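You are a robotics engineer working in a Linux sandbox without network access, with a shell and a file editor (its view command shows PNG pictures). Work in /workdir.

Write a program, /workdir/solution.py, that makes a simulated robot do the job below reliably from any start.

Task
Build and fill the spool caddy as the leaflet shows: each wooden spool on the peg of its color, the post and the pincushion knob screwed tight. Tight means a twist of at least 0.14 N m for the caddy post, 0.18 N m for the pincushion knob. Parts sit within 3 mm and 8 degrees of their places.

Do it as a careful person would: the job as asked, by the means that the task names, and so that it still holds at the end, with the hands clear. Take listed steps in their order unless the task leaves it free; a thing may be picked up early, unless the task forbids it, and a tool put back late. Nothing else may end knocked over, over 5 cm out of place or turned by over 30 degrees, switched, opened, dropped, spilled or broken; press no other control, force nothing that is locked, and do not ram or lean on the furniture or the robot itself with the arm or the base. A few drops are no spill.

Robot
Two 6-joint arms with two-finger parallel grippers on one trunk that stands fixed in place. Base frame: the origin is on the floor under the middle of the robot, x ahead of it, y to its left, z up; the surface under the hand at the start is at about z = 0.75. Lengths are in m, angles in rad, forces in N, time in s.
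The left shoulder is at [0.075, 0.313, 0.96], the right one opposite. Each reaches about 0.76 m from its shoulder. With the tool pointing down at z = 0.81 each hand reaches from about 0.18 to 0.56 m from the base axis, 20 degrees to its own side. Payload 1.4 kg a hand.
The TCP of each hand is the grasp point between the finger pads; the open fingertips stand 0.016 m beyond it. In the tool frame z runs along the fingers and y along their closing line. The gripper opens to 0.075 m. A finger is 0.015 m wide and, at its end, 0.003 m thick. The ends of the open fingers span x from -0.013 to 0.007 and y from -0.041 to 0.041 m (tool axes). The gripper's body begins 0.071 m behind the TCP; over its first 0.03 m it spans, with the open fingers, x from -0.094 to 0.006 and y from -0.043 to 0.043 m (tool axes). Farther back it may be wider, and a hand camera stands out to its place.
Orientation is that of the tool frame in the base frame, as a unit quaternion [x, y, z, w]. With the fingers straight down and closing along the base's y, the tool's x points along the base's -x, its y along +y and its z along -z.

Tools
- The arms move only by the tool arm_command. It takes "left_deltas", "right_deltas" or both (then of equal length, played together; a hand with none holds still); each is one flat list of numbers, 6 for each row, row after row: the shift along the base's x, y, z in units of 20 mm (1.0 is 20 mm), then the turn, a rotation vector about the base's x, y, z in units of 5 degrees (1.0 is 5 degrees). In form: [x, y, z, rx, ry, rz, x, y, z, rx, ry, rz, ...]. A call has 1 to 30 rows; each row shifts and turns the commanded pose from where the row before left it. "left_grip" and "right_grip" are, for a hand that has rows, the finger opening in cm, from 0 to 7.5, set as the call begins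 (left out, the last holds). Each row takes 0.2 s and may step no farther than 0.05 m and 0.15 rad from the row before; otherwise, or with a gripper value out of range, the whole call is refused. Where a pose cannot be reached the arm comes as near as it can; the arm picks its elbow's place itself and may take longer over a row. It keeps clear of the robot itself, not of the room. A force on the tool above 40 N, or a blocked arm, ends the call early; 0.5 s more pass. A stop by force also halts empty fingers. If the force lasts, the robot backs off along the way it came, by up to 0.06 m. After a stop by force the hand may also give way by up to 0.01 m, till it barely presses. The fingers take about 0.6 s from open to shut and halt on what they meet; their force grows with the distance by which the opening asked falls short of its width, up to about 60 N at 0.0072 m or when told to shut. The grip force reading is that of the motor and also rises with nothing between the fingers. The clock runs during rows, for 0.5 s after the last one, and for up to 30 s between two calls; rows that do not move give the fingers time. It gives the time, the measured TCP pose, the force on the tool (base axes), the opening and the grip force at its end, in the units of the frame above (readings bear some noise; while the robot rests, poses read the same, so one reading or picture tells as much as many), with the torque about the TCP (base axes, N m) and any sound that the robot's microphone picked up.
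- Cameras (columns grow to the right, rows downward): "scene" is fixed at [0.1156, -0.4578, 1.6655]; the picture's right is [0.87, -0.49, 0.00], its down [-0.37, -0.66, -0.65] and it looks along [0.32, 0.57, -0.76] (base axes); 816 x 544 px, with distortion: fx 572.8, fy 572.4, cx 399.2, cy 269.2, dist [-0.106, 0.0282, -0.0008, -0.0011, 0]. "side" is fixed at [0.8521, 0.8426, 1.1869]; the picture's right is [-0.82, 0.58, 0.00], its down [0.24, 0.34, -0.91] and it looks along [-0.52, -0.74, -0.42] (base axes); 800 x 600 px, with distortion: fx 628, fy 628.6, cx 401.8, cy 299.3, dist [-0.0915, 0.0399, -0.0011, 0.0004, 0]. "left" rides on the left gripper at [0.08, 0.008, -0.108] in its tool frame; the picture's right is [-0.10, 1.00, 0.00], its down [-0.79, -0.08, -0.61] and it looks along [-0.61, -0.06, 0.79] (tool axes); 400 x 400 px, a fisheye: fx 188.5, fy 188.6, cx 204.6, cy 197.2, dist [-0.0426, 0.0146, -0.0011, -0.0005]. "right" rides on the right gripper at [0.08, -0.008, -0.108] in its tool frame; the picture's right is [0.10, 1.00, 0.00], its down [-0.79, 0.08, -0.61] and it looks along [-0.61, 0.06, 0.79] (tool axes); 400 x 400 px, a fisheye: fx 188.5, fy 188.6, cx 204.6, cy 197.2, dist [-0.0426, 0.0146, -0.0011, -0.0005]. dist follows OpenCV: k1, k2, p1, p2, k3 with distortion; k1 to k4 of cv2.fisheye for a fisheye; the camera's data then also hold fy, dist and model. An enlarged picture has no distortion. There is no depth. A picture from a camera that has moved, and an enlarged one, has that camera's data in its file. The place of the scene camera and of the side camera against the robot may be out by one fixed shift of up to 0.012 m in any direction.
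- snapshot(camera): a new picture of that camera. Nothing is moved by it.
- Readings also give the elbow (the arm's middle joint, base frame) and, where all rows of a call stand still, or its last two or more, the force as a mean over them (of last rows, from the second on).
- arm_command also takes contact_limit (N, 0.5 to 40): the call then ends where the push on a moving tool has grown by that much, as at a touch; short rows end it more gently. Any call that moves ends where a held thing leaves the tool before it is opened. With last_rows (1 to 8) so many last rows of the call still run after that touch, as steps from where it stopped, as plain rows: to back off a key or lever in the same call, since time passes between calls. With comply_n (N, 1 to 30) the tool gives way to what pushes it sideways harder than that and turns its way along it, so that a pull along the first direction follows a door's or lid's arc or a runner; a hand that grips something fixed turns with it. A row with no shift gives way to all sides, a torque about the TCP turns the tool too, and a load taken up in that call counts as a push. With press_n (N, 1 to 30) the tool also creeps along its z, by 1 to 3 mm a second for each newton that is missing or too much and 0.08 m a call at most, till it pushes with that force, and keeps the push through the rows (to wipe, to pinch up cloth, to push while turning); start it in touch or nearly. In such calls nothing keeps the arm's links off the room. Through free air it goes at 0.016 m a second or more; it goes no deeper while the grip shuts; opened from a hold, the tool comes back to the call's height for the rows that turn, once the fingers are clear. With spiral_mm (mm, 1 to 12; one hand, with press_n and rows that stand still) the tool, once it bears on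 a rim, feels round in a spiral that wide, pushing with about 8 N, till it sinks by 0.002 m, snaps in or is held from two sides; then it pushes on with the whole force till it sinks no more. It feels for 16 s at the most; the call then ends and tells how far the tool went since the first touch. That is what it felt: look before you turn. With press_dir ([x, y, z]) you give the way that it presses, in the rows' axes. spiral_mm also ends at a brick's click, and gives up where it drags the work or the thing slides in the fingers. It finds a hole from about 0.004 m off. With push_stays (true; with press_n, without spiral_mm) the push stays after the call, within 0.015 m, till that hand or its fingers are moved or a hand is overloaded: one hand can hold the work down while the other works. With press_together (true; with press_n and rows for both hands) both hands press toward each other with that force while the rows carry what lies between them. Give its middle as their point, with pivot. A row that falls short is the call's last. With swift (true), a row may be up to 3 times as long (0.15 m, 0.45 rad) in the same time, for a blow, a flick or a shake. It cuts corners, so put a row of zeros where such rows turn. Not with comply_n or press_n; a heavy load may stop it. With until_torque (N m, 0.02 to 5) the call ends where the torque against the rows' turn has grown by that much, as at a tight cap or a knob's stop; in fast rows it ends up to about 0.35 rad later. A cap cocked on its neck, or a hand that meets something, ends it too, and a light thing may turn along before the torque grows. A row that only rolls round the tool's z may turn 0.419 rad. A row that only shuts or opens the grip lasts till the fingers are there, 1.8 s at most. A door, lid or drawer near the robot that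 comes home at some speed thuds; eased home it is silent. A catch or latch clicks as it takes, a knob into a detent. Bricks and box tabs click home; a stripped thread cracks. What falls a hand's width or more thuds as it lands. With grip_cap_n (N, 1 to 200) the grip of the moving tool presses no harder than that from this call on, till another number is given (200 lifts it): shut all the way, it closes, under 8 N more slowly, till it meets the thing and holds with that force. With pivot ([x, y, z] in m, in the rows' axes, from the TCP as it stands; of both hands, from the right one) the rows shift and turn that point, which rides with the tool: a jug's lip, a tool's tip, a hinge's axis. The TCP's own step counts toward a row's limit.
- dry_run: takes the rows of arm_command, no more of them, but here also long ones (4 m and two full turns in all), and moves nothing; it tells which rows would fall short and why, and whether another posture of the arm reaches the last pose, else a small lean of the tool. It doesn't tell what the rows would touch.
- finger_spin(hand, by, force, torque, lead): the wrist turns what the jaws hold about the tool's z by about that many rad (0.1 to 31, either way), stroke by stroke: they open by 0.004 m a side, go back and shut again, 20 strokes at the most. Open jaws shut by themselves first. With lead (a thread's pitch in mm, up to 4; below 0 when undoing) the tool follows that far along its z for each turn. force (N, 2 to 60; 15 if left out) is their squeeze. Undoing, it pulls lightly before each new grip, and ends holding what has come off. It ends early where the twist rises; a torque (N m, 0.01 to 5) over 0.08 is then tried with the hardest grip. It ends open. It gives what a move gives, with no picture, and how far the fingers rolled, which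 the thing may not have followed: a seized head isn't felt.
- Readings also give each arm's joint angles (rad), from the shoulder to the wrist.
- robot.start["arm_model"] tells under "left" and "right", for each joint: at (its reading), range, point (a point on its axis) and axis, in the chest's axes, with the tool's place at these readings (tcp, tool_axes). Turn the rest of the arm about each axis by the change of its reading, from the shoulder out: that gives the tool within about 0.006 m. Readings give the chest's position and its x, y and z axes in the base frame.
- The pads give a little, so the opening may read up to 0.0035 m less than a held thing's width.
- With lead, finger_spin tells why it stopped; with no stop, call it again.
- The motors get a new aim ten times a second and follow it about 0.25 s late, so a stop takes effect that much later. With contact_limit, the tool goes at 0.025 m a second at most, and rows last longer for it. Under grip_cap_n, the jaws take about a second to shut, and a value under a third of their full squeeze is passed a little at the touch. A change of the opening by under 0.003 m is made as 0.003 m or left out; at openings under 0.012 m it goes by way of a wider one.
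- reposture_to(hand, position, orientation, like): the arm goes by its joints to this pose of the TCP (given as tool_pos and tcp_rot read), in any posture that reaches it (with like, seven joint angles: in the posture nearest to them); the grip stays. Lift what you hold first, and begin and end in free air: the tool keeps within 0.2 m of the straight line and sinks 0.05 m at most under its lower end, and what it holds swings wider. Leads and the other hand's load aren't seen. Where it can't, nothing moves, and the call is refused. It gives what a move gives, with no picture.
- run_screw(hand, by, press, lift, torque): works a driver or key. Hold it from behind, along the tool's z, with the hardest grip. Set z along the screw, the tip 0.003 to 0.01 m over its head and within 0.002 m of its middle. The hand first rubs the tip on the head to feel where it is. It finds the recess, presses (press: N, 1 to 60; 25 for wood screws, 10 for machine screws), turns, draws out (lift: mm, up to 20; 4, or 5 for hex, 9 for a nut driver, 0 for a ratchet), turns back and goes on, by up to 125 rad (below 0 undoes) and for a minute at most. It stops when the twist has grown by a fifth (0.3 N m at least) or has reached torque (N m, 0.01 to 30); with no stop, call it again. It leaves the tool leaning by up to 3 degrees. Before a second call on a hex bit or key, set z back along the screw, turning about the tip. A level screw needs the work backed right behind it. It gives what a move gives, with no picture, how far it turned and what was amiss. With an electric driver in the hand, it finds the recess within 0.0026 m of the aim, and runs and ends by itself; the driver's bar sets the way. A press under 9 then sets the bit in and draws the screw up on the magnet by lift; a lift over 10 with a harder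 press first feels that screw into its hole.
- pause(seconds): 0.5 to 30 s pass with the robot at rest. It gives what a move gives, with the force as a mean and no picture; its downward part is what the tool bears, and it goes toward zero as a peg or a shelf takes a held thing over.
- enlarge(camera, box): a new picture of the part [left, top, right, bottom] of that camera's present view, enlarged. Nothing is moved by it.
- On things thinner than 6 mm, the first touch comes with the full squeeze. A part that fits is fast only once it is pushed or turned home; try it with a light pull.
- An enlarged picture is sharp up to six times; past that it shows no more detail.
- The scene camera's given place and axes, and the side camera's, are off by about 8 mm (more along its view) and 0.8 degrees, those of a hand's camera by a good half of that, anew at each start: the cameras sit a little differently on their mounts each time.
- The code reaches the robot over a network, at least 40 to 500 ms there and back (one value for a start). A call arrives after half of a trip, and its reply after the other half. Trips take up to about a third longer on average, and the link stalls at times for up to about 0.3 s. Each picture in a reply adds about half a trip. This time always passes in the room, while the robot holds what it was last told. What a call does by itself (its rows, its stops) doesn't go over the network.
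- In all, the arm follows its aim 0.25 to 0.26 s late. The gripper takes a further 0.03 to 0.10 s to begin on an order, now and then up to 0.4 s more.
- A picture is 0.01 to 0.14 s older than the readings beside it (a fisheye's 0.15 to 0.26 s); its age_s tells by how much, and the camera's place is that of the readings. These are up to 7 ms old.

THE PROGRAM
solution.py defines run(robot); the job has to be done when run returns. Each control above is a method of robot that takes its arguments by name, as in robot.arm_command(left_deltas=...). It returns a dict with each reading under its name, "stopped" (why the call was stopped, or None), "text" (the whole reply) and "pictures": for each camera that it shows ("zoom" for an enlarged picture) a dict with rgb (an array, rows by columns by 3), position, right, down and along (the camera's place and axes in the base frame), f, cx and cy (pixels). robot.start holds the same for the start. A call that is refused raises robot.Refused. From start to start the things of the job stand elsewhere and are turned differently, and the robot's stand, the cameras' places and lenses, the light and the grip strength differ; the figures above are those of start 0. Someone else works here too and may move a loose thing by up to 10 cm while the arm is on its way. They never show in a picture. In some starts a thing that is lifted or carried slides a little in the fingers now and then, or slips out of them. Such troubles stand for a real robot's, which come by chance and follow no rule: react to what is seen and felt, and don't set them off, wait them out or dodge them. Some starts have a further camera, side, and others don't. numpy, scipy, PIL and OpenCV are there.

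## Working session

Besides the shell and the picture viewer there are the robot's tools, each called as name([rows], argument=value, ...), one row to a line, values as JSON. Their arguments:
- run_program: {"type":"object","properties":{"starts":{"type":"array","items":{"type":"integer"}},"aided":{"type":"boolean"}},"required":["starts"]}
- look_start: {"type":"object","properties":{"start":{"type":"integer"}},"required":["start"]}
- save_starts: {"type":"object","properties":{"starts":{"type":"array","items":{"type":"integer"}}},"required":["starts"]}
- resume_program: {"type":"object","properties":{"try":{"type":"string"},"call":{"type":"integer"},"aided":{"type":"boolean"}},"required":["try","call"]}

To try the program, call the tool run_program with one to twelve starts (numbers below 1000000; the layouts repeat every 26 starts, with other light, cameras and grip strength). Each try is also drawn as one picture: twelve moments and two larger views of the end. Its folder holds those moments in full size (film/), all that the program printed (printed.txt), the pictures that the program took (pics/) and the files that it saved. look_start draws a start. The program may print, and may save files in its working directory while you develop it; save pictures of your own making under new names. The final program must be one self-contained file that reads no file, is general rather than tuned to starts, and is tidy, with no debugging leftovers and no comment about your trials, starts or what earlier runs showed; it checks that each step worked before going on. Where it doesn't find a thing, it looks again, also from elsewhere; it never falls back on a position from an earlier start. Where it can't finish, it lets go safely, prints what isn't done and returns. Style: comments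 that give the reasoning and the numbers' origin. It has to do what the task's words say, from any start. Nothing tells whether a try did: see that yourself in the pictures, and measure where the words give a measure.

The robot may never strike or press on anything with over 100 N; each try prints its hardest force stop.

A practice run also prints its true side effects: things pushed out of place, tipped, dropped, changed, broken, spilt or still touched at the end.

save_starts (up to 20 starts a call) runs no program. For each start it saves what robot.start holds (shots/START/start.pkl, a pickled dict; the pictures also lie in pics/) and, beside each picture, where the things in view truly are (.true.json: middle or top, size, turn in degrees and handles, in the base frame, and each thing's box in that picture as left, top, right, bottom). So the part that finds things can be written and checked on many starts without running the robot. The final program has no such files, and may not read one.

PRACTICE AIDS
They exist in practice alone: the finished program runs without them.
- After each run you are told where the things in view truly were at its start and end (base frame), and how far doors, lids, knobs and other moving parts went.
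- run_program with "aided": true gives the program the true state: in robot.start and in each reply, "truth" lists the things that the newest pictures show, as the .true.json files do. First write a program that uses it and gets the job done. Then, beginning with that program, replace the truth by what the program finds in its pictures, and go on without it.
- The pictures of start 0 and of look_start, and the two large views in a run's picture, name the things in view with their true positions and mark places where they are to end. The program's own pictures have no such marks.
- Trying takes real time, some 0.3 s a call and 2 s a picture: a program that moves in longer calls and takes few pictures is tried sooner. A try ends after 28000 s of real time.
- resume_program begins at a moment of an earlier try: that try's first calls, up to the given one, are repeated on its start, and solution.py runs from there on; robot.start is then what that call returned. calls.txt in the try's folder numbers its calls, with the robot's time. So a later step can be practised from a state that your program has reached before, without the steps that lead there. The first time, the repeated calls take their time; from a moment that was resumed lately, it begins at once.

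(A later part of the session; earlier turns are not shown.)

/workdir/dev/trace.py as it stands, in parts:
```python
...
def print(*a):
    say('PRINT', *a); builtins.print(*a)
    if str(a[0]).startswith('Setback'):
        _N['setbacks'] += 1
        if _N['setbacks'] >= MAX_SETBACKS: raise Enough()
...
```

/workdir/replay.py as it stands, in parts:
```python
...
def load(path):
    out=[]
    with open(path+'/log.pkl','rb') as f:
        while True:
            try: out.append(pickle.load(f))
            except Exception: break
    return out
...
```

```bash
cd /workdir && cat > pk.py <<'EOF'
import pickle, numpy as np, sys, glob
np.set_printoptions(precision=1, suppress=True, linewidth=200)
run=sys.argv[1]
for s in sys.argv[2:]:
    try: D=pickle.load(open(f'runs/{run}_start{s}/pecks.pkl','rb'))
    except Exception as e: print(s,e); continue
    print('start',s,D[0]['part'],D[0]['arm'],len(D),'slant',np.round(D[0]['slant'],2).tolist(),'q',np.round(D[0]['q'],2).tolist())
    f=lambda v:' '.join('%5.1f'%x for x in v)
    for d in D:
        p=d['pre']; sl=d['slant']
        land=(p['true']-p['true'][2]*sl)[:2]*1e3; landr=(p['reck']-p['reck'][2]*sl)[:2]*1e3
        line=f"j{len(d['jogs'])} aim{f(d['aim'][:2]*1e3)} reck{f(landr)} land{f(land)} h{p['true'][2]*1e3:4.1f} |"
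        for n in ('touch','bear'):
            if n in d: line+=f" {n[0]}{f(d[n]['true']*1e3)} sw{np.degrees(np.linalg.norm(d[n]['swing'][3:])):4.1f} b{np.linalg.norm(d[n]['base'])*1e3:4.1f}|"
        print(line)
EOF
python3 pk.py 026 0 4 13 8 5 11 15 7
```

```text
start 0 caddy post left 59 slant [0.35, -0.02, 1.0] q [-0.45, 0.44, 0.61, -0.55, 0.04, -0.03]
j5 aim  0.4   0.0 reck -0.4   0.1 land -0.6   0.3 h 3.5 | t -0.7   0.1  -2.1 sw 0.0 b 0.5|
j1 aim  1.1  -0.7 reck  1.0  -0.9 land  0.6  -1.0 h 3.4 | t -0.0  -0.8  -2.0 sw 0.2 b 1.1|
j3 aim -0.3   0.5 reck -0.3   0.2 land -0.6   0.9 h 5.3 | t -0.5   0.4  -1.3 sw 0.2 b 0.1| b -0.6  -0.1  -5.2 sw 0.6 b 1.2|
j2 aim -0.0   0.0 reck -0.3  -0.0 land -0.9   0.2 h 4.6 | t -0.8  -0.2  -1.1 sw 0.1 b 0.7| b -0.6  -0.1  -1.6 sw 0.3 b 1.0|
j3 aim  0.1   0.1 reck -0.5   0.2 land -1.0   0.3 h 3.0 | t -0.9   0.1  -1.0 sw 0.0 b 0.6| b -0.7  -0.0  -1.3 sw 0.3 b 1.0|
j3 aim -0.1  -0.6 reck  0.4  -0.8 land -0.3  -0.4 h 4.9 | t -0.6  -0.3  -2.1 sw 0.0 b 0.4|
j1 aim -0.4   0.1 reck -0.4   0.0 land -0.2  -0.3 h 5.6 | t -0.6  -0.2  -2.0 sw 0.1 b 0.4|
j4 aim  0.6   0.0 reck  1.2   0.0 land  1.1   0.5 h 4.4 | t -0.4   0.3  -3.8 sw 0.1 b 0.2|
j1 aim  0.1   0.1 reck -0.1  -0.1 land -0.7  -0.5 h 2.9 | t -0.6  -0.5  -1.1 sw 0.1 b 0.6| b -0.6  -0.0  -3.8 sw 0.8 b 0.6|
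j1 aim  0.2   0.3 reck -0.0   0.4 land -0.7  -0.1 h 5.0 | t -0.7  -0.2  -1.2 sw 0.1 b 0.8| b -0.6  -0.0  -3.7 sw 0.9 b 0.5|
j1 aim -0.5   0.9 reck -1.0   0.9 land -1.3   0.7 h 4.0 | t -0.9   0.3  -1.0 sw 0.2 b 0.7| b -0.7  -0.0  -1.3 sw 0.3 b 0.6|
j1 aim  0.4  -0.5 reck -0.0  -0.2 land -0.8  -0.6 h 4.9 | t -0.8  -0.6  -0.9 sw 0.0 b 0.1| b -0.6  -0.3  -1.3 sw 0.3 b 1.4|
j3 aim  0.2  -0.0 reck  0.0   0.0 land -0.5  -0.3 h 3.3 | t -0.6  -0.3  -1.2 sw 0.0 b 0.5| b -0.6  -0.1  -6.3 sw 1.2 b 1.9|
j3 aim  0.5   0.5 reck  0.8   0.4 land  0.5   0.9 h 4.9 | t -0.5   0.3  -3.4 sw 0.2 b 0.3|
j1 aim  0.1  -0.5 reck -0.1  -0.7 land -0.4  -1.0 h 4.0 | t -0.4  -0.6  -1.1 sw 0.0 b 0.7| b -0.4   0.0  -9.4 sw 1.4 b 4.1|
j1 aim -0.1  -1.1 reck  0.2  -1.1 land -0.3  -1.1 h 4.1 | t -0.5  -1.1  -0.9 sw 0.1 b 0.7| b -0.6   0.2  -4.3 sw 1.1 b 0.6|
j3 aim  0.9  -0.1 reck  1.1  -0.4 land  1.1  -0.3 h 4.4 | t -0.3  -0.4  -4.1 sw 0.2 b 0.4|
j1 aim  0.1   0.3 reck  0.2   0.0 land  0.3   0.2 h 3.7 | t -0.6   0.1  -3.4 sw 0.1 b 0.7|
j1 aim  0.0   0.0 reck -0.5   0.1 land -0.9   0.2 h 2.2 | t -1.0   0.0  -1.0 sw 0.1 b 0.3| b -0.7   0.1  -1.4 sw 0.4 b 0.7|
j1 aim -1.2  -0.4 reck -1.3  -0.2 land -1.4  -0.3 h 5.5 | t -1.1  -0.5  -0.8 sw 0.1 b 0.7| b -0.7  -0.3  -1.2 sw 0.4 b 1.2|
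j1 aim  0.2   0.2 reck  0.6   0.4 land  0.4   0.3 h 4.3 | t -0.6   0.0  -3.3 sw 0.1 b 0.7|
j5 aim  0.4   0.7 reck  1.2   0.5 land  0.8   0.7 h 5.1 | t -0.5   0.3  -3.9 sw 0.1 b 0.3|
j1 aim  0.5   0.2 reck  0.7   0.2 land  0.5   0.2 h 4.1 | t -0.6  -0.0  -3.5 sw 0.1 b 0.6|
j2 aim -0.1   0.6 reck -0.2   0.6 land -0.5   0.1 h 3.0 | t -0.8   0.1  -1.2 sw 0.1 b 0.7| b -0.6   0.0  -3.1 sw 0.7 b 0.8|
j1 aim -1.0   0.5 reck -0.9   0.6 land -1.4   0.4 h 4.2 | t -1.1   0.2  -0.8 sw 0.1 b 0.5| b -0.8   0.1  -1.1 sw 0.4 b 0.7|
j3 aim  0.8   0.3 reck  1.2   0.3 land  1.1  -0.4 h 3.7 | t -0.3  -0.4  -3.8 sw 0.2 b 0.9|
j1 aim -0.0  -0.0 reck  0.0   0.2 land -0.4   0.1 h 4.1 | t -0.6  -0.0  -1.6 sw 0.1 b 0.4| b  0.0  -0.0 -10.4 sw 2.7 b 3.7|
j5 aim  0.6  -0.2 reck  0.8  -0.3 land  1.6  -0.0 h 4.5 | t  0.2  -0.0  -1.1 sw 2.2 b 0.4| b -0.8  -0.2 -10.4 sw 1.1 b 3.3|
j5 aim  0.6   0.8 reck  0.2   0.6 land  0.5   1.0 h 2.2 | t  0.1   0.4  -1.1 sw 0.2 b 0.4| b -0.7  -0.2 -10.4 sw 1.0 b 3.1|
j4 aim  0.1   0.8 reck  0.3   1.0 land  0.9   2.1 h 4.6 | t  0.8   1.2  -0.5 sw 0.5 b 0.5| b -0.7  -0.2 -10.4 sw 1.7 b 1.3|
j1 aim  0.0  -0.3 reck -0.4  -0.4 land  0.3  -0.4 h 5.6 | t -1.1  -0.3  -6.3 sw 1.8 b 0.7|
j4 aim  0.3   0.2 reck  0.5   0.2 land  1.1   1.4 h 5.6 | t  0.5   0.4  -1.4 sw 0.1 b 0.8| b -1.5  -0.4 -10.6 sw 3.0 b 4.0|
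j1 aim -0.0   1.0 reck -0.5   1.2 land -0.4   0.8 h 4.7 | t -0.6   0.4  -2.2 sw 0.0 b 0.5|
j1 aim -0.8   0.5 reck -0.7   0.5 land -3.7   0.1 h 3.2 | t -0.7  -0.0  -3.5 sw 5.0 b 0.4|
j1 aim  0.1  -0.0 reck -0.2   0.2 land -0.3   0.1 h 2.3 | t -0.7  -0.0  -2.2 sw 0.0 b 0.6|
j2 aim  0.4  -0.2 reck  0.5  -0.1 land  0.5  -0.5 h 3.1 | t -0.5  -0.3  -2.8 sw 0.0 b 0.3|
j1 aim -0.2   0.0 reck -0.8   0.2 land -0.8  -0.1 h 2.9 | t -0.8  -0.2  -1.1 sw 0.1 b 0.5| b -0.7  -0.1  -5.6 sw 0.2 b 0.9|
j1 aim -0.3   0.6 reck -0.1   0.7 land -0.3   0.5 h 3.0 | t -0.6   0.3  -2.3 sw 0.0 b 0.1|
j1 aim  0.1  -0.1 reck -0.3   0.1 land -0.5  -0.3 h 3.6 | t -0.7  -0.3  -2.4 sw 0.2 b 0.6|
j1 aim -0.3  -0.7 reck -0.3  -0.7 land -0.6  -1.0 h 3.9 | t -0.4  -0.4  -1.3 sw 0.0 b 0.5| b -0.4  -0.0  -8.6 sw 0.8 b 2.7|
j1 aim -0.1  -0.4 reck  0.1  -0.1 land  0.1  -0.5 h 3.9 | t -0.6  -0.3  -2.8 sw 0.2 b 1.0|
j2 aim  0.5   0.6 reck -0.2   0.3 land -0.3   0.1 h 1.9 | t -0.6   0.1  -2.1 sw 0.0 b 0.1|
j3 aim -0.8  -1.0 reck -0.3  -0.8 land -0.2  -1.6 h 3.6 | t -0.3  -0.6  -1.4 sw 0.0 b 0.8| b -0.5  -0.1  -5.1 sw 0.3 b 0.6|
j3 aim  0.1   0.1 reck -0.1   0.1 land -0.1  -0.2 h 2.5 | t -0.5  -0.3  -2.9 sw 0.5 b 0.3|
j1 aim  0.2   0.6 reck -0.2   0.4 land -0.2  -0.0 h 3.9 | t -0.6  -0.2  -2.4 sw 0.1 b 0.6|
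j1 aim -0.2  -0.2 reck -0.4  -0.0 land -0.6  -0.6 h 3.8 | t -0.6  -0.2  -3.0 sw 0.0 b 0.4|
j2 aim  0.1   1.1 reck  0.2   0.8 land  0.3   0.6 h 3.7 | t -0.6   0.4  -4.4 sw 0.0 b 0.3|
j2 aim  0.2  -0.4 reck  0.6  -0.2 land  0.7  -0.0 h 3.7 | t -0.5  -0.1  -3.6 sw 0.0 b 0.3|
j1 aim  0.1  -0.1 reck  0.1  -0.2 land -0.1  -0.5 h 3.8 | t -0.5  -0.3  -2.5 sw 0.1 b 0.7|
j1 aim -0.4   0.7 reck -0.3   0.5 land -0.4   0.2 h 3.5 | t -0.6   0.2  -2.5 sw 0.3 b 0.7|
j2 aim  0.5   0.2 reck  0.9   0.2 land  0.6   0.1 h 4.6 | t -0.6  -0.0  -4.0 sw 0.1 b 0.6|
j1 aim -0.2   0.4 reck -0.4   0.5 land -0.6   0.2 h 3.9 | t -0.6   0.0  -2.3 sw 0.1 b 0.7|
j5 aim  0.6   0.7 reck  0.4   0.7 land  0.1   0.8 h 4.3 | t -0.5   0.4  -3.1 sw 0.1 b 0.8|
j1 aim -1.2  -0.1 reck -1.2   0.1 land -1.3  -0.1 h 4.4 | t -0.8  -0.1  -1.1 sw 0.0 b 0.4| b -0.6  -0.0  -5.6 sw 0.1 b 0.9|
j1 aim -0.8  -0.9 reck -0.7  -0.8 land -0.9  -1.1 h 4.4 | t -0.6  -0.3  -1.2 sw 0.0 b 0.7| b -0.6   0.0  -5.4 sw 0.2 b 0.7|
j1 aim  0.0   0.1 reck -0.1  -0.2 land -0.2  -0.0 h 4.9 | t -0.7  -0.0  -3.1 sw 0.0 b 0.7|
j1 aim -0.2  -0.2 reck -0.4  -0.1 land -0.5  -0.4 h 3.9 | t -0.6  -0.4  -2.9 sw 0.1 b 0.8|
j5 aim  0.4  -1.1 reck  0.5  -1.2 land  0.3  -1.6 h 5.0 | t -0.5  -0.4  -3.1 sw 0.0 b 1.1|
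j1 aim -0.1  -0.4 reck -0.2  -0.2 land -0.3  -0.1 h 5.3 | t -0.6  -0.2  -2.5 sw 0.1 b 0.1|
start 4 caddy post left 1 slant [0.32, -0.01, 1.0] q [-0.55, 0.6, 0.25, -0.17, -0.02, 0.03]
j1 aim -0.5   0.4 reck -0.6   0.0 land -1.6   0.0 h 4.9 | t -1.0  -0.1  -1.0 sw 0.1 b 0.3| b  0.0   0.0 -10.4 sw 2.4 b 0.9|
start 13 blue spool left 31 slant [0.28, -0.0, 1.0] q [-0.14, 0.73, -0.08, 0.25, -0.04, 0.02]
j1 aim  0.3   0.7 reck  0.4   0.7 land  0.1   0.6 h 3.0 | t -0.5   0.4  -2.5 sw 0.1 b 0.2|
j3 aim -0.3  -0.0 reck -0.2  -0.1 land -0.4  -0.4 h 2.4 | t -0.6  -0.4  -1.8 sw 0.1 b 0.4| b -0.7  -0.0  -7.2 sw 0.1 b 0.9|
j1 aim -0.1   0.7 reck -0.2   0.7 land -0.3   0.6 h 4.6 | t -1.0   0.6  -1.4 sw 6.3 b 0.3| b -1.1   0.2  -9.4 sw 0.2 b 3.0|
j1 aim  0.6   0.1 reck -0.0   0.2 land -0.7   0.1 h 5.3 | t -1.0   0.1  -1.6 sw 0.1 b 0.6| b -0.5   0.0  -7.1 sw 0.0 b 0.2|
j1 aim  1.0   0.2 reck  1.6   0.3 land  1.3   0.2 h 4.1 | t  0.1   0.1  -3.9 sw 0.1 b 0.3|
j1 aim -0.3   0.1 reck -0.0  -0.0 land -0.4  -0.2 h 5.5 | t -0.9  -0.2  -1.6 sw 0.1 b 0.4| b -0.6   0.1  -9.0 sw 0.0 b 1.0|
j3 aim -0.3  -0.4 reck -0.1  -0.2 land -1.0  -0.4 h 4.1 | t -0.9  -0.4  -1.5 sw 0.1 b 0.8| b -0.7   0.0  -7.4 sw 0.1 b 0.3|
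j2 aim  0.3  -0.2 reck  0.8  -0.1 land  0.4  -0.5 h 4.3 | t -0.5  -0.4  -3.0 sw 0.1 b 0.2|
j1 aim  1.0  -0.3 reck  1.0  -0.3 land  0.9  -0.5 h 3.0 | t -0.5  -0.3  -6.3 sw 0.1 b 0.3|
j5 aim -0.0  -0.0 reck  1.3   0.0 land  0.7  -0.2 h 4.5 | t -0.5  -0.3  -4.6 sw 0.0 b 0.3|
j1 aim  0.4  -0.9 reck -0.1  -1.0 land -0.3  -1.3 h 5.0 | t -0.3  -1.0  -1.5 sw 0.1 b 0.5| b -0.6  -0.1 -10.6 sw 0.1 b 2.1|
j2 aim -0.4  -0.1 reck -0.6  -0.2 land -0.7  -0.3 h 3.2 | t -0.6  -0.3  -2.3 sw 0.1 b 0.4|
j2 aim  0.1  -0.1 reck  0.6  -0.1 land  0.3  -0.3 h 5.3 | t -0.6  -0.3  -3.3 sw 0.1 b 0.0|
j1 aim  1.2  -0.4 reck  0.8  -0.2 land  0.5  -0.3 h 4.4 | t -0.5  -0.4  -3.6 sw 0.1 b 0.3|
j4 aim  1.1   0.1 reck  1.1   0.2 land  0.5  -0.4 h 4.7 | t -0.6  -0.4  -3.2 sw 0.0 b 0.3|
j5 aim  1.0   0.5 reck  0.2   0.5 land  0.0   0.0 h 4.6 | t -0.7  -0.1  -2.7 sw 0.1 b 0.2|
j4 aim -0.1   0.7 reck  0.2   1.0 land -0.3   0.8 h 2.7 | t -0.5   0.4  -3.3 sw 0.0 b 0.9|
j1 aim  0.0  -1.1 reck -0.6  -1.1 land -1.0  -1.3 h 5.2 | t -0.9  -1.2  -0.7 sw 0.1 b 0.3| b -1.0  -0.0 -10.9 sw 5.8 b 3.1|
j1 aim -0.8   0.5 reck -0.5   0.6 land -0.8   0.5 h 2.7 | t -0.5   0.3  -2.1 sw 0.1 b 0.4|
j1 aim  1.0  -0.7 reck  1.1  -0.7 land  0.9  -1.0 h 2.2 | t -0.4  -0.5  -4.3 sw 0.1 b 0.6|
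j2 aim  0.1  -0.6 reck  0.0  -0.4 land -0.2  -0.5 h 3.6 | t -0.5  -0.5  -1.9 sw 0.1 b 0.2| b -0.7  -0.1 -10.1 sw 0.1 b 4.0|
j3 aim -0.5  -0.2 reck -0.6  -0.1 land -1.1  -0.4 h 4.4 | t -0.9  -0.3  -1.5 sw 0.1 b 0.5| b -0.6  -0.1  -7.3 sw 0.1 b 0.1|
j4 aim  0.3   0.5 reck  0.3   0.8 land  0.4   0.2 h 4.7 | t -0.7   0.2  -4.1 sw 0.1 b 0.3|
j3 aim -0.4  -0.4 reck -0.2  -0.5 land -0.9  -0.9 h 4.9 | t -0.8  -0.8  -1.3 sw 0.0 b 0.1| b -0.6  -0.1 -10.3 sw 0.1 b 3.6|
j2 aim -0.9  -0.4 reck -0.8  -0.6 land -1.4  -0.8 h 4.5 | t -1.4  -0.7  -0.7 sw 0.0 b 0.5| b -0.6  -0.1  -6.4 sw 0.1 b 0.5|
j5 aim -0.4  -0.4 reck -0.4  -0.3 land -0.8  -0.6 h 2.5 | t -0.9  -0.4  -1.5 sw 0.0 b 0.3| b -0.6  -0.1  -9.8 sw 0.1 b 0.9|
j3 aim  1.0   0.3 reck  0.7   0.5 land  0.1   0.3 h 2.3 | t -0.4   0.3  -1.5 sw 0.1 b 0.3| b -0.6   0.0  -7.7 sw 0.2 b 0.8|
j2 aim -0.9  -0.0 reck -0.8  -0.0 land -1.5  -1.8 h 3.9 | t -1.4  -1.7  -0.1 sw 0.1 b 0.6| b -0.6  -0.1  -5.9 sw 0.1 b 0.9|
j2 aim -0.6  -0.7 reck -0.2  -0.5 land -0.4  -1.0 h 5.2 | t -0.5  -0.8  -1.5 sw 0.1 b 0.2| b -0.6  -0.1 -11.2 sw 0.2 b 4.7|
j2 aim  0.5  -0.9 reck  0.4  -1.2 land -0.2  -1.6 h 4.6 | t -0.4  -1.4  -0.9 sw 0.1 b 0.5| b -0.6  -0.1  -6.0 sw 0.0 b 0.2|
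j5 aim -0.5   0.7 reck -0.4  -0.1 land -0.8   0.1 h 3.8 | t -0.8   0.0  -1.9 sw 0.1 b 0.4| b -0.7  -0.1 -12.3 sw 0.1 b 4.7|
start 8 orange spool left 25 slant [0.32, -0.01, 1.0] q [-0.45, 0.53, 0.26, 0.05, -0.02, 0.03]
j2 aim -0.0   0.0 reck -0.1  -0.1 land -0.5  -0.4 h 4.6 | t -0.6  -0.4  -2.0 sw 0.1 b 0.7| b -0.6   0.1 -10.6 sw 0.2 b 6.2|
j1 aim -0.2   1.1 reck  0.1   0.9 land -0.1   0.5 h 4.5 | t -0.5   0.4  -2.8 sw 0.0 b 0.1|
j1 aim -0.4   0.9 reck  0.2   1.0 land -0.2   0.6 h 3.1 | t -0.5   0.4  -2.0 sw 0.1 b 0.4| b -0.7   0.1 -11.1 sw 0.1 b 6.0|
j5 aim  0.0  -0.1 reck  0.9  -0.1 land  0.2  -0.4 h 5.7 | t -0.4  -0.5  -2.0 sw 0.1 b 0.3| b -0.7   0.0 -10.8 sw 0.1 b 6.3|
j1 aim  1.2  -0.1 reck  0.6  -0.0 land  0.1  -0.3 h 5.3 | t -0.5  -0.4  -2.5 sw 0.1 b 0.4|
j5 aim  0.5  -0.9 reck  1.6  -0.7 land  1.0  -0.9 h 3.7 | t  0.4  -0.6  -2.0 sw 0.1 b 0.2|
j1 aim  0.6   1.0 reck  0.9   1.0 land  0.4   0.9 h 4.5 | t -0.3   0.5  -2.9 sw 0.1 b 0.5|
j1 aim  0.3   0.9 reck -0.3   1.0 land -0.4   0.7 h 3.9 | t -0.5   0.4  -2.4 sw 0.1 b 0.6|
j1 aim  0.1  -0.2 reck  0.4   0.1 land -0.1  -0.2 h 3.9 | t -0.6  -0.3  -2.3 sw 0.1 b 0.3|
j2 aim -0.2   0.1 reck  0.5   0.1 land  0.4  -0.2 h 4.5 | t -0.6  -0.3  -3.0 sw 0.2 b 0.4|
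j2 aim  0.2  -0.7 reck  0.6  -0.7 land  0.0  -0.8 h 3.2 | t -0.4  -0.5  -1.9 sw 0.1 b 0.5| b -7.2   2.5  -8.4 sw 0.9 b 2.4|
j1 aim  0.4  -0.3 reck  0.4  -0.3 land -0.3  -0.9 h 3.7 | t -0.6  -0.6  -1.8 sw 0.1 b 0.1| b -0.6  -0.2  -6.0 sw 0.1 b 1.5|
j3 aim  0.5   0.7 reck  0.7   0.5 land  0.1   0.2 h 4.8 | t -0.6   0.1  -2.8 sw 0.0 b 0.5|
j2 aim -0.3   0.7 reck  0.3   0.9 land -0.2  -0.3 h 3.2 | t -0.6  -0.2  -2.4 sw 0.1 b 0.2|
j2 aim -0.1   0.0 reck  0.5  -0.1 land -0.2  -0.5 h 4.4 | t -0.5  -0.4  -2.0 sw 0.1 b 0.3|
j2 aim -1.2  -0.0 reck -0.9   0.0 land -1.4  -0.5 h 4.9 | t -1.4  -0.5  -1.0 sw 0.1 b 0.3| b -0.7  -0.1  -2.0 sw 0.1 b 0.7|
j0 aim -0.2   0.9 reck -0.3   1.0 land -0.4   0.8 h 5.6 | t -0.6   0.4  -2.0 sw 0.3 b 0.7|
j1 aim  0.3   1.2 reck  0.1   1.5 land -0.3   1.2 h 5.3 | t -0.5   0.8  -1.7 sw 0.1 b 0.4| b -0.5  -0.2  -8.2 sw 0.1 b 4.1|
j5 aim  1.2  -0.1 reck  2.4  -0.1 land  1.6  -0.3 h 5.4 | t  0.8  -0.3  -1.9 sw 0.1 b 0.2| b -0.7  -0.1 -10.2 sw 0.0 b 4.5|
j3 aim  0.0   0.0 reck  0.4   0.0 land  0.1  -0.9 h 4.4 | t -0.5  -0.8  -1.8 sw 0.0 b 1.0| b -0.7  -0.0  -7.6 sw 0.1 b 3.4|
j3 aim -0.8   0.2 reck -0.5   0.3 land -0.9  -0.9 h 4.2 | t -0.9  -0.9  -1.3 sw 0.1 b 0.6| b -0.7  -0.2  -2.0 sw 0.1 b 1.2|
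j5 aim  0.7  -0.5 reck  1.5  -0.5 land  0.9  -0.9 h 4.6 | t -0.4  -0.6  -3.6 sw 0.1 b 0.4|
j2 aim  0.3  -0.2 reck  0.1  -0.4 land -0.1  -0.4 h 4.0 | t -0.6  -0.3  -2.3 sw 0.1 b 0.5|
j1 aim -0.2  -0.6 reck  0.0  -0.6 land -0.4  -1.0 h 4.6 | t -0.6  -0.9  -1.6 sw 0.1 b 0.1| b -0.7  -0.1  -4.9 sw 0.2 b 1.2|
j2 aim  0.0   0.0 reck  0.2  -0.0 land  0.0  -0.3 h 5.1 | t -0.6  -0.3  -2.5 sw 0.1 b 0.6|
start 5 blue spool left 23 slant [0.27, -0.01, 1.0] q [-0.37, 0.83, -0.25, 0.27, 0.07, 0.03]
j2 aim  0.4   0.2 reck  0.9   0.3 land  0.7   0.2 h 4.6 | t  0.1   0.1  -2.1 sw 0.1 b 0.6|
j4 aim -0.7  -0.1 reck -1.1  -0.2 land -1.7  -0.4 h 0.6 | t -1.8  -0.4  -0.4 sw 0.1 b 0.2| b -0.7   0.1  -6.9 sw 0.2 b 1.2|
j3 aim -1.2  -0.2 reck -1.1  -0.1 land -1.4  -0.4 h 2.7 | t -1.5  -0.4  -0.7 sw 0.1 b 0.4| b -0.7   0.0 -10.8 sw 0.9 b 5.0|
j3 aim  0.4   0.1 reck  0.4  -0.1 land -0.1   0.0 h 4.4 | t -0.6   0.2  -2.2 sw 0.6 b 0.5|
j3 aim -0.1   0.1 reck -0.6   0.2 land -0.7   0.3 h 5.4 | t -0.6   0.3  -3.8 sw 0.6 b 0.6|
j3 aim -0.4   0.3 reck -0.8   0.4 land -0.9   0.4 h 4.6 | t -1.3   0.4  -1.1 sw 0.3 b 0.4| b -0.6   0.0  -9.2 sw 0.1 b 4.0|
j1 aim  0.7   1.0 reck  1.0   0.9 land  1.0   0.8 h 5.5 | t -0.2   0.5  -3.9 sw 0.2 b 0.1|
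j5 aim -1.0  -0.1 reck -0.3  -0.1 land -0.5   0.2 h 5.8 | t -0.6   0.3  -1.9 sw 0.3 b 0.4| b -0.7  -0.0 -11.2 sw 0.1 b 5.1|
j2 aim  0.4  -0.0 reck  0.1  -0.2 land -0.1  -0.4 h 5.4 | t -0.4  -0.3  -1.9 sw 0.4 b 0.6| b -0.7   0.1 -12.7 sw 0.1 b 5.4|
j1 aim -1.2  -0.4 reck -0.8  -0.4 land -1.5  -0.5 h 3.6 | t -1.6  -0.6  -0.5 sw 0.1 b 0.5| b -0.7   0.0  -7.0 sw 0.2 b 1.8|
j1 aim  0.9   0.8 reck  0.7   0.6 land  0.2   0.6 h 4.8 | t -0.6   0.5  -3.1 sw 0.3 b 0.5|
j4 aim -0.4   0.9 reck -0.3   0.7 land -0.4   0.6 h 5.6 | t -0.5   0.5  -2.9 sw 0.3 b 0.5|
j3 aim -0.3  -0.1 reck  0.0  -0.4 land -0.6  -0.4 h 5.2 | t -0.8  -0.4  -1.7 sw 0.2 b 0.3| b -0.7   0.2 -11.2 sw 0.1 b 4.4|
j2 aim  0.1   0.3 reck  0.6   0.1 land -0.4   0.5 h 6.1 | t -0.7   0.2  -5.4 sw 4.5 b 0.3|
j2 aim -1.0   0.3 reck -0.9   0.0 land -1.6   0.0 h 4.4 | t -1.5   0.0  -0.7 sw 0.2 b 0.5| b -0.7   0.2  -7.4 sw 0.2 b 1.1|
j2 aim -0.8   0.9 reck -0.5   0.7 land  0.2   0.5 h 3.0 | t -0.5   0.5  -2.3 sw 0.3 b 0.3|
j4 aim  0.3  -0.1 reck  0.5  -0.1 land -0.6   0.1 h 5.1 | t -0.6   0.0  -3.3 sw 4.2 b 0.2|
j5 aim -1.0  -0.8 reck -1.1  -0.7 land -2.1  -0.8 h 7.6 | t -1.5  -0.9  -0.7 sw 4.1 b 0.4| b -0.7   0.2  -7.5 sw 0.2 b 0.7|
j1 aim  1.2  -0.3 reck  1.7  -0.1 land  1.3  -0.2 h 3.7 | t  1.5  -0.2   1.1 sw 0.2 b 0.3| b -1.0   0.1  -6.7 sw 4.5 b 0.9|
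j4 aim  0.1  -0.0 reck -0.2  -0.2 land -1.1  -0.1 h 5.6 | t -0.6  -0.2  -2.7 sw 4.7 b 0.4|
j5 aim  0.2  -1.0 reck -1.0  -0.9 land -1.8  -1.0 h 5.0 | t -1.4  -0.9  -0.7 sw 4.1 b 0.6| b -0.7   0.1  -5.2 sw 0.1 b 1.4|
j4 aim -0.6  -0.5 reck -1.1  -0.6 land -1.6  -0.8 h 5.1 | t -0.9  -0.8  -1.3 sw 4.0 b 0.6| b -0.7   0.2  -9.0 sw 0.2 b 3.1|
j2 aim -0.4   0.1 reck -0.9   0.0 land -2.0   0.2 h 5.1 | t -0.8   0.2  -1.7 sw 4.1 b 1.0| b -0.7   0.2  -6.7 sw 0.0 b 0.4|
start 11 upper tier right 19 slant [0.12, 0.03, 1.0] q [0.74, 0.93, -0.75, 0.83, -0.48, 0.7]
j3 aim -0.1   0.0 reck  0.2  -0.1 land  0.8  -0.2 h 4.5 | t -1.2  -0.3  -1.1 sw 0.0 b 0.4| b -0.7   0.1 -17.3 sw 0.6 b 0.9|
j5 aim  0.8   0.5 reck -0.5   0.3 land -0.2  -0.1 h 8.2 | t -0.9  -0.1  -1.5 sw 0.2 b 0.4| b -0.6   0.2 -17.2 sw 1.1 b 0.5|
j1 aim -0.0   0.0 reck  0.1   0.3 land  0.7   0.4 h 5.6 | t  0.5   0.4  -4.5 sw 0.1 b 0.6|
j2 aim -1.0   0.0 reck -0.8   0.1 land -0.5   0.1 h 2.6 | t -0.7   0.1  -6.7 sw 0.1 b 0.5|
j5 aim -0.2  -0.5 reck -1.1  -0.5 land  0.0  -0.6 h 8.0 | t -1.1  -0.8  -0.9 sw 0.3 b 2.2| b -0.7   0.2 -20.3 sw 0.1 b 0.5|
j1 aim  0.2   0.1 reck -0.1   0.0 land  0.1   0.1 h 3.6 | t  0.2   0.1   0.6 sw 0.1 b 0.1| b -0.6   0.2 -16.7 sw 0.1 b 0.4|
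j2 aim -0.2  -0.1 reck -0.0   0.1 land  0.1   0.1 h 1.6 | t -0.7  -0.1  -7.5 sw 0.1 b 0.6|
j2 aim -0.1   0.5 reck  0.1   0.6 land  0.4   0.1 h 4.7 | t -0.6  -0.0  -9.3 sw 0.5 b 0.1|
j5 aim -0.7   0.5 reck  1.2   0.6 land  1.5   0.2 h 6.7 | t  1.2   0.3  -1.2 sw 0.1 b 0.3| b -0.6   0.2 -24.5 sw 0.1 b 3.3|
j5 aim -0.6   0.2 reck -1.0   0.2 land -0.9   0.4 h-1.1 | t -0.7   0.2  -8.9 sw 0.1 b 0.0|
j2 aim -0.0  -0.7 reck  0.1  -1.0 land  0.4  -1.0 h 3.8 | t -0.5  -1.0  -1.2 sw 0.0 b 0.3| b -0.7   0.0 -20.3 sw 0.1 b 0.6|
j0 aim -0.5  -0.7 reck -0.4  -1.1 land -0.4  -1.2 h 4.1 | t -0.3  -1.2  -1.1 sw 0.1 b 0.3| b -0.7   0.2 -18.6 sw 0.1 b 0.6|
j1 aim  0.3  -0.3 reck  0.3  -0.1 land  0.4  -0.1 h 4.4 | t -0.7  -0.1  -5.8 sw 0.0 b 0.6|
j5 aim -0.6  -0.3 reck  2.0  -0.1 land  2.2  -0.2 h 5.8 | t -0.6  -0.3  -9.8 sw 0.1 b 0.6|
j5 aim  0.8   0.6 reck -0.3   0.3 land  0.4   0.0 h-1.6 | t  0.1  -0.0  -2.1 sw 0.0 b 0.6|
j2 aim  0.6   0.0 reck  0.9  -0.0 land  1.0  -0.1 h 3.4 | t -0.7  -0.1  -7.7 sw 0.1 b 0.4|
j5 aim  0.9   0.3 reck  1.0   0.1 land  1.8   0.2 h 4.3 | t -0.6  -0.1  -3.5 sw 0.1 b 0.1|
j4 aim -0.0  -0.1 reck -0.2  -0.3 land  0.2  -0.2 h-3.0 | t -0.1  -0.3  -3.0 sw 0.0 b 0.5|
j4 aim  0.2   0.6 reck  0.1   0.5 land  0.3   0.5 h 3.1 | t -1.3   0.4  -1.0 sw 0.0 b 0.6| b -0.7   0.2 -20.4 sw 0.1 b 3.6|
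start 15 upper tier left 18 slant [0.14, -0.02, 1.0] q [-0.47, 0.57, -0.12, 0.64, 0.39, -0.55]
j2 aim  0.1   0.3 reck  0.5   0.5 land -0.3   0.7 h 5.6 | t -0.5   0.3  -4.5 sw 0.1 b 0.4|
j3 aim  0.9   0.2 reck  1.1  -0.1 land  0.3  -1.2 h 4.3 | t -0.7  -0.5  -5.4 sw 0.1 b 1.0|
j2 aim  0.0   0.0 reck  0.3  -0.1 land -0.3  -0.1 h 3.1 | t -0.7  -0.3  -3.7 sw 0.1 b 0.6|
j2 aim -0.9   0.9 reck -0.6   1.0 land -1.3   0.7 h 5.0 | t -0.6   0.4  -1.7 sw 0.0 b 0.1| b -0.7  -0.4 -12.3 sw 0.1 b 1.9|
j3 aim  0.4  -0.3 reck  0.7  -0.4 land  0.1  -0.6 h 2.2 | t -0.6  -0.4  -6.5 sw 0.1 b 0.8|
j2 aim  0.1  -0.1 reck  0.1  -0.2 land -0.4  -0.2 h 4.6 | t -0.7  -0.3  -3.9 sw 0.0 b 0.2|
j5 aim  0.0  -0.6 reck -0.0   0.3 land -0.8  -1.2 h 4.3 | t -0.6  -0.4  -3.1 sw 0.0 b 0.9|
j5 aim  0.3  -0.8 reck  1.0  -0.9 land  0.5  -2.2 h 5.2 | t  0.1  -1.0  -1.4 sw 0.0 b 1.1| b -0.6  -0.5 -12.2 sw 0.1 b 0.4|
j5 aim -0.1   0.1 reck  0.6   0.1 land -0.0  -0.8 h 1.1 | t -0.6  -0.5  -5.4 sw 0.1 b 0.8|
j2 aim  0.8  -0.3 reck  0.9  -0.4 land  0.3  -0.5 h 1.6 | t -0.5  -0.6  -4.8 sw 0.1 b 0.2|
j5 aim  0.2  -0.1 reck  0.1  -0.4 land -0.5  -0.4 h 5.1 | t -0.7  -0.4  -3.5 sw 0.0 b 0.3|
j5 aim -0.4   0.1 reck -0.5  -0.3 land -1.4  -1.9 h 5.9 | t -0.8  -1.1  -1.2 sw 0.1 b 1.4| b -0.7  -0.4 -14.2 sw 0.0 b 3.6|
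j2 aim -0.3  -0.4 reck -0.1  -0.4 land -0.7  -0.4 h 5.4 | t -0.7  -0.4  -2.0 sw 0.0 b 0.4|
j2 aim -0.1   0.1 reck -0.1  -0.2 land -0.6  -0.0 h 1.0 | t -0.6  -0.3  -3.4 sw 0.0 b 0.2|
j5 aim  0.2   0.4 reck  0.6   0.7 land -0.0   0.2 h 5.0 | t -0.6   0.0  -4.2 sw 0.1 b 0.5|
j5 aim -0.3   0.3 reck  0.2   0.4 land -0.4   0.2 h 5.7 | t -0.7  -0.1  -4.7 sw 0.1 b 0.3|
j2 aim -0.1  -0.2 reck  0.1  -0.3 land -0.4  -0.5 h 3.9 | t -0.7  -0.4  -6.9 sw 0.0 b 0.8|
j3 aim  0.0   0.0 reck  0.3   0.1 land -0.2  -0.1 h 5.9 | t -0.6  -0.3  -4.5 sw 0.1 b 0.5|
start 7 upper tier left 19 slant [0.16, -0.0, 1.0] q [-0.27, 0.3, 0.31, 0.26, 0.01, 0.0]
j1 aim -0.2   0.3 reck -0.8   0.5 land -1.1   0.3 h 2.7 | t -0.9   0.2  -1.4 sw 0.1 b 0.4| b -0.7  -0.1  -7.1 sw 1.2 b 0.3|
j5 aim -0.3   0.1 reck -1.3   0.1 land -1.5   0.3 h 1.9 | t -0.6   0.1  -2.9 sw 0.1 b 0.7|
j1 aim  0.2  -0.5 reck  0.0  -0.4 land -0.8  -0.4 h 5.6 | t -0.6  -0.2  -3.7 sw 0.0 b 0.3|
j5 aim  0.5   0.9 reck  1.3   0.7 land  0.9   0.7 h 4.9 | t  0.2   0.5  -3.3 sw 0.1 b 0.2|
j5 aim -0.7  -0.2 reck -1.2  -0.6 land -1.5  -0.7 h 2.4 | t -0.6  -0.4  -3.3 sw 0.1 b 0.7|
j2 aim -0.7   0.2 reck -1.2   0.2 land -1.4  -0.3 h 5.4 | t -0.7  -0.4  -1.6 sw 0.1 b 0.7| b -0.6  -0.2 -12.3 sw 0.2 b 4.6|
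j1 aim  0.2   1.2 reck  0.1   0.9 land -0.2   0.8 h 4.3 | t -0.5   0.5  -3.2 sw 0.1 b 0.2|
j1 aim -0.8   0.6 reck -0.7   0.4 land -1.1   0.2 h 4.3 | t -0.6   0.0  -2.6 sw 0.1 b 0.8|
j2 aim -0.0   0.1 reck -0.7   0.1 land -1.0   0.1 h 3.3 | t -0.7  -0.1  -1.5 sw 0.1 b 0.7| b -0.6  -0.1 -12.6 sw 0.1 b 6.0|
j5 aim  0.3   0.2 reck -0.5   0.7 land -0.9   0.4 h 4.0 | t -0.7   0.3  -1.5 sw 0.1 b 0.4| b -0.6  -0.1 -12.5 sw 0.1 b 5.8|
j1 aim -0.3   0.1 reck -0.9   0.1 land -1.1   0.1 h 4.8 | t -0.8  -0.1  -1.5 sw 0.1 b 0.4| b -0.6  -0.1  -6.4 sw 0.1 b 0.6|
j1 aim -0.4  -0.3 reck -0.4  -0.0 land -0.9  -0.2 h 2.4 | t -0.6  -0.2  -1.6 sw 0.1 b 0.6| b -0.7  -0.1  -6.2 sw 0.0 b 0.4|
j5 aim  1.0  -0.4 reck  0.5  -0.0 land  0.3  -0.1 h 4.8 | t -0.4  -0.3  -3.4 sw 0.1 b 0.1|
j5 aim  0.4  -1.2 reck -1.2  -1.3 land -1.3  -1.9 h 2.9 | t -0.8  -0.9  -1.2 sw 0.0 b 0.2| b -0.6  -0.1  -7.3 sw 0.1 b 0.3|
j2 aim -0.6   0.3 reck -1.0   0.4 land -1.1   0.3 h 5.9 | t -0.7   0.2  -1.6 sw 0.1 b 0.2| b -0.6  -0.0  -7.9 sw 0.1 b 0.5|
j4 aim -0.1  -0.5 reck  0.0  -0.8 land -0.3  -0.8 h 5.2 | t -0.4  -0.5  -2.9 sw 0.1 b 0.2|
j5 aim  0.6   0.4 reck -0.6   0.1 land -1.1  -0.1 h 1.4 | t -0.6  -0.2  -2.8 sw 0.1 b 0.9|
j5 aim -0.3  -0.1 reck -1.1  -0.1 land -1.3  -0.1 h 1.7 | t -0.9  -0.2  -1.3 sw 0.1 b 0.3| b -0.6  -0.1  -5.2 sw 0.1 b 0.1|
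j4 aim  0.1   0.2 reck  0.6   0.2 land  0.6  -0.4 h 4.4 | t -0.2  -0.4  -3.5 sw 0.1 b 0.3|
```

```bash
cd /workdir && cat > pk2.py <<'EOF'
import pickle, numpy as np, sys, glob
np.set_printoptions(precision=1, suppress=True, linewidth=200)
for s in (0,13,8,5,11,15,7):
    D=pickle.load(open(f'runs/026_start{s}/pecks.pkl','rb'))
    print(s,D[0]['part'])
    print(' touch reck/true', ' '.join('%.1f/%.1f'%(d['touch']['reck'][2]*1e3,d['touch']['true'][2]*1e3) for d in sorted(D,key=lambda d:d['touch']['true'][2])))
    print(' bear  reck/true', ' '.join('%.1f/%.1f'%(d['bear']['reck'][2]*1e3,d['bear']['true'][2]*1e3) for d in sorted([d for d in D if 'bear' in d],key=lambda d:d['bear']['true'][2])))
    L=np.degrees([d['pre']['lean'] for d in D]); print(' lean pre mean',L.mean(0),'sd',L.std(0))
    print(' stuck leans',[np.degrees(d['bear']['lean'][:2]).round(1).tolist() for d in D if 'bear' in d and d['bear']['true'][2]>-0.0025])
    print(' ok leans',[np.degrees(d['bear']['lean'][:2]).round(1).tolist() for d in D if 'bear' in d and d['bear']['true'][2]<=-0.0025][:12])
EOF
python3 pk2.py; ./sy 026 4 0 2000 170 | tail -30
```

```text
0 caddy post
 touch reck/true -5.3/-6.3 -4.7/-4.4 -4.0/-4.1 -4.5/-4.0 -4.4/-3.9 -3.3/-3.8 -3.6/-3.8 -4.1/-3.6 -3.1/-3.5 -3.7/-3.5 -3.5/-3.4 -3.3/-3.4 -3.5/-3.3 -3.0/-3.1 -3.3/-3.1 -3.5/-3.1 -2.9/-3.0 -2.9/-2.9 -3.3/-2.9 -3.0/-2.8 -3.3/-2.8 -2.8/-2.5 -2.9/-2.5 -2.5/-2.5 -2.5/-2.4 -2.9/-2.4 -2.6/-2.3 -2.7/-2.3 -2.4/-2.2 -2.5/-2.2 -2.5/-2.1 -2.2/-2.1 -2.4/-2.1 -2.2/-2.0 -2.2/-2.0 -2.0/-1.6 -1.0/-1.4 -1.7/-1.4 -1.4/-1.3 -1.2/-1.3 -1.7/-1.2 -1.0/-1.2 -1.5/-1.2 -1.2/-1.2 -1.7/-1.1 -1.4/-1.1 -0.9/-1.1 -1.5/-1.1 -1.6/-1.1 -1.3/-1.1 -1.6/-1.1 -1.6/-1.0 -1.5/-1.0 -1.2/-1.0 -1.2/-0.9 -0.6/-0.9 -0.8/-0.8 -1.4/-0.8 -0.4/-0.5
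 bear  reck/true -11.7/-10.6 -11.2/-10.4 -11.4/-10.4 -11.7/-10.4 -9.8/-10.4 -10.2/-9.4 -9.0/-8.6 -7.1/-6.3 -6.7/-5.6 -6.4/-5.6 -5.3/-5.4 -6.1/-5.2 -6.0/-5.1 -5.1/-4.3 -4.5/-3.8 -4.4/-3.7 -4.2/-3.1 -2.9/-1.6 -2.3/-1.4 -2.4/-1.3 -2.1/-1.3 -2.2/-1.3 -1.8/-1.2 -2.0/-1.1
 lean pre mean [-0.2  0.5  0. ] sd [0.6 0.9 0. ]
 stuck leans [[0.3, 0.9], [0.6, 1.0], [0.1, 0.8], [-0.4, 0.9], [0.2, 0.8], [-1.3, 0.3], [0.2, 1.0]]
 ok leans [[0.1, 1.3], [-0.8, 0.4], [-0.6, 0.6], [-0.1, 1.0], [-0.6, 0.9], [-0.1, 0.5], [-0.0, 0.5], [-0.0, -0.1], [-0.3, 2.6], [-0.2, 2.5], [-0.7, 1.9], [-1.1, 4.6]]
13 blue spool
 touch reck/true -6.6/-6.3 -5.2/-4.6 -4.1/-4.3 -3.2/-4.1 -3.9/-3.9 -3.6/-3.6 -3.0/-3.3 -2.8/-3.3 -3.5/-3.2 -2.9/-3.0 -2.7/-2.7 -2.8/-2.5 -1.3/-2.3 -2.4/-2.1 -2.3/-1.9 -2.1/-1.9 -2.1/-1.8 -1.7/-1.6 -2.2/-1.6 -1.7/-1.5 -1.7/-1.5 -2.2/-1.5 -1.2/-1.5 -1.0/-1.5 -2.2/-1.5 -2.2/-1.4 -1.1/-1.3 -1.1/-0.9 -1.1/-0.7 -1.1/-0.7 -0.7/-0.1
 bear  reck/true -12.8/-12.3 -12.0/-11.2 -12.4/-10.9 -11.6/-10.6 -10.1/-10.3 -10.4/-10.1 -10.0/-9.8 -10.2/-9.4 -9.0/-9.0 -8.7/-7.7 -7.6/-7.4 -7.5/-7.3 -8.4/-7.2 -7.7/-7.1 -7.3/-6.4 -6.5/-6.0 -5.9/-5.9
 lean pre mean [-0.4  0.1  0. ] sd [0.7 0.4 0. ]
 stuck leans []
 ok leans [[-0.2, 1.1], [2.4, 6.8], [0.6, 0.0], [0.1, 1.0], [-0.2, 0.7], [-0.9, 1.4], [0.8, 7.1], [-0.3, 1.5], [-1.7, 0.3], [0.1, 1.5], [-0.7, 0.4], [-1.4, 0.1]]
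8 orange spool
 touch reck/true -3.1/-3.6 -2.3/-3.0 -2.7/-2.9 -2.6/-2.8 -2.7/-2.8 -2.4/-2.5 -2.0/-2.5 -2.2/-2.4 -2.2/-2.4 -1.7/-2.3 -2.0/-2.3 -1.7/-2.0 -1.5/-2.0 -1.9/-2.0 -1.9/-2.0 -2.2/-2.0 -1.9/-2.0 -2.1/-1.9 -1.8/-1.9 -1.3/-1.8 -1.6/-1.8 -1.4/-1.7 -1.3/-1.6 -1.3/-1.3 -0.9/-1.0
 bear  reck/true -11.6/-11.1 -10.9/-10.8 -10.9/-10.6 -10.6/-10.2 -11.9/-8.4 -8.1/-8.2 -7.6/-7.6 -6.4/-6.0 -5.5/-4.9 -2.3/-2.0 -2.5/-2.0
 lean pre mean [-0.5  0.3  0. ] sd [0.8 0.2 0. ]
 stuck leans [[-0.5, 0.9], [1.7, 1.3]]
 ok leans [[-0.4, 1.8], [-0.3, 2.4], [-1.3, 2.7], [-1.5, 2.1], [-0.5, 1.7], [-2.0, 1.8], [-0.9, 2.7], [0.7, 2.0], [-0.5, 1.4]]
5 blue spool
 touch reck/true -4.6/-5.4 -3.9/-3.9 -3.8/-3.8 -2.0/-3.3 -3.1/-3.1 -3.3/-2.9 -2.5/-2.7 -2.4/-2.3 -2.8/-2.2 -2.0/-2.1 -2.8/-1.9 -1.8/-1.9 -1.7/-1.7 -1.8/-1.7 -0.9/-1.3 -0.6/-1.1 -0.9/-0.7 -1.1/-0.7 -0.4/-0.7 -0.2/-0.7 -1.2/-0.5 -0.1/-0.4 1.1/1.1
 bear  reck/true -13.3/-12.7 -11.8/-11.2 -12.0/-11.2 -11.3/-10.8 -10.5/-9.2 -9.9/-9.0 -8.3/-7.5 -8.3/-7.4 -7.4/-7.0 -7.8/-6.9 -8.3/-6.7 -7.7/-6.7 -5.9/-5.2
 lean pre mean [ 0.7  1.4 -0. ] sd [0.9 1.8 0. ]
 stuck leans []
 ok leans [[0.2, 0.7], [0.8, 0.5], [1.1, 1.4], [-0.4, 2.2], [1.2, 2.0], [0.5, 1.1], [0.7, 1.7], [0.3, 0.7], [0.3, 1.1], [0.8, 5.4], [-0.1, 0.9], [0.7, 1.0]]
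11 upper tier
 touch reck/true -9.7/-9.8 -9.5/-9.3 -8.6/-8.9 -8.5/-7.7 -6.7/-7.5 -6.6/-6.7 -5.1/-5.8 -3.5/-4.5 -4.2/-3.5 -3.5/-3.0 -4.0/-2.1 -0.6/-1.5 -0.3/-1.2 -1.6/-1.2 -1.2/-1.1 -1.2/-1.1 -1.0/-1.0 0.5/-0.9 -0.0/0.6
 bear  reck/true -25.9/-24.5 -21.9/-20.4 -21.3/-20.3 -20.4/-20.3 -19.1/-18.6 -17.8/-17.3 -17.7/-17.2 -17.1/-16.7
 lean pre mean [ 0.5  0.  -0. ] sd [0.5 0.6 0. ]
 stuck leans []
 ok leans [[0.6, 0.5], [0.1, -0.0], [-0.2, 2.2], [0.6, 1.4], [1.0, 2.6], [0.7, 1.7], [0.5, 1.8], [1.1, 1.9]]
15 upper tier
 touch reck/true -6.1/-6.9 -5.2/-6.5 -5.7/-5.4 -5.3/-5.4 -4.2/-4.8 -4.4/-4.7 -4.4/-4.5 -4.7/-4.5 -4.1/-4.2 -3.7/-3.9 -3.4/-3.7 -3.4/-3.5 -3.0/-3.4 -2.9/-3.1 -1.4/-2.0 -0.9/-1.7 -0.9/-1.4 -0.8/-1.2
 bear  reck/true -13.6/-14.2 -11.8/-12.3 -12.1/-12.2
 lean pre mean [-0.3 -0.1 -0. ] sd [0.6 0.7 0. ]
 stuck leans []
 ok leans [[0.2, 1.9], [-0.9, 0.1], [-0.1, 1.5]]
7 upper tier
 touch reck/true -3.9/-3.7 -3.1/-3.5 -3.0/-3.4 -3.8/-3.3 -3.5/-3.3 -3.3/-3.2 -3.2/-2.9 -2.8/-2.9 -3.2/-2.8 -2.9/-2.6 -2.0/-1.6 -1.7/-1.6 -1.8/-1.6 -2.1/-1.5 -1.7/-1.5 -1.7/-1.5 -1.9/-1.4 -1.1/-1.3 -1.1/-1.2
 bear  reck/true -13.2/-12.6 -12.6/-12.5 -12.4/-12.3 -8.5/-7.9 -7.5/-7.3 -7.7/-7.1 -6.5/-6.4 -6.8/-6.2 -5.5/-5.2
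 lean pre mean [-0.2  0.4  0. ] sd [0.5 0.2 0. ]
 stuck leans []
 ok leans [[0.4, 0.5], [-0.8, 2.1], [-0.3, 2.3], [0.5, 2.4], [-0.3, 1.0], [-0.6, 0.8], [0.1, 1.2], [0.1, 1.1], [-0.0, 1.0]]
[98 97] search None False post err [-3 -2 0] t91; green err [-2 0 0] t0; yellow err [-2 0 0] t0; orange err [-4 0 0] t0; red err [-2 0 0] t0; white err [-2 0 0] t0; purpl
[98 97] MODE 0
[98 97] plan post [327 379 764] t91 left cost 1.81 seat pitch -40 open 53 q [-0.25 0.53 1.04 -0.11 0.68 1.8]
[104 126] hover [1.36 -0.25 0.23] [329 378 765] t92 ok
[105 131] down err [-0.52 0.2 0.5] F [0.8 1.2 3.6]
[108 134] held [0.77 1.54 1.18] swing 1.4 open 25.5/15.0 sup 0.79
[111 143] held [0.36 -0.02 -0.25] swing 0.2 open 25.5/15.0 sup 0.75
[115 143] gauge [-1.65 0.27 26.64] lean [-0.06 -1.09 0.] ++++ sup 0.79
[120 146] gauge [0.26 0.1 19.5] lean [0.27 0.12 0.] ++++ sup 0.69
[125 149] gauge [0.01 -0.04 18.75] lean [0.3 0.17 0.] ++++ sup 0.66
[130 152] gauge [-1.03 -0.14 12.82] lean [0.28 0.52 0.] ++++ sup 0.70
[136 158] gauge [0. 0.02 3.4] lean [0.17 -0.17 0.] ++++ sup 0.68
[136 158] PECK 0 jogs 1 | pre 1.1 -0.0 5.2 / 0.0 -0.0 4.9 | touch 0.1 -0.2 -1.0 / -1.0 -0.1 -1.0 | bear -2.8 1.1 -9.0 / 0.0 0.0 -10.4
[138 161] PRINT Setback: the caddy base is not where it was.
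[142 164] held [-1.21 -0.08 1.48] swing 1.4 open 25.5/15.0 sup 0.65
[144 172] down err [22.6 -11.24 29.12] F [-3.6 2.1 13.2]
[167 181] plan post [409 150 825] t0 right cost 0.25 seat pitch 40 open 44 q [0.9 0.81 -0.18 0.23 0.06 -0.12]
[174 203] hover [10.29 0.3 9.77] [420 150 835] t0 REPLAN
[174 203] plan post [420 150 835] t0 left cost 0.24 seat pitch 40 open 44 q [-0.33 0.24 0.73 -0.07 -0.25 0.33]
[182 220] hover [0.08 -1.56 -0.16] [420 149 834] t0 ok
[183 224] down err [0.93 0.54 0.23] F [0.7 1.3 3.3]
[186 227] held [-2.7 2.23 1.77] swing 2.3 open 25.2/15.0 sup 0.59
[188 231] held [-0.04 0.03 0.02] swing 0.3 open 25.2/15.0 sup 0.72
[189 231] PRINT Setback: the caddy base is not where it was.
[201 247] down err [5.54 -3.49 22.43] F [-5. 4.7 15.7]
[203 250] PRINT Setback: the left arm was stopped: it cannot go on that way.
[203 250] ENOUGH
[203 250] real time 400.92
```

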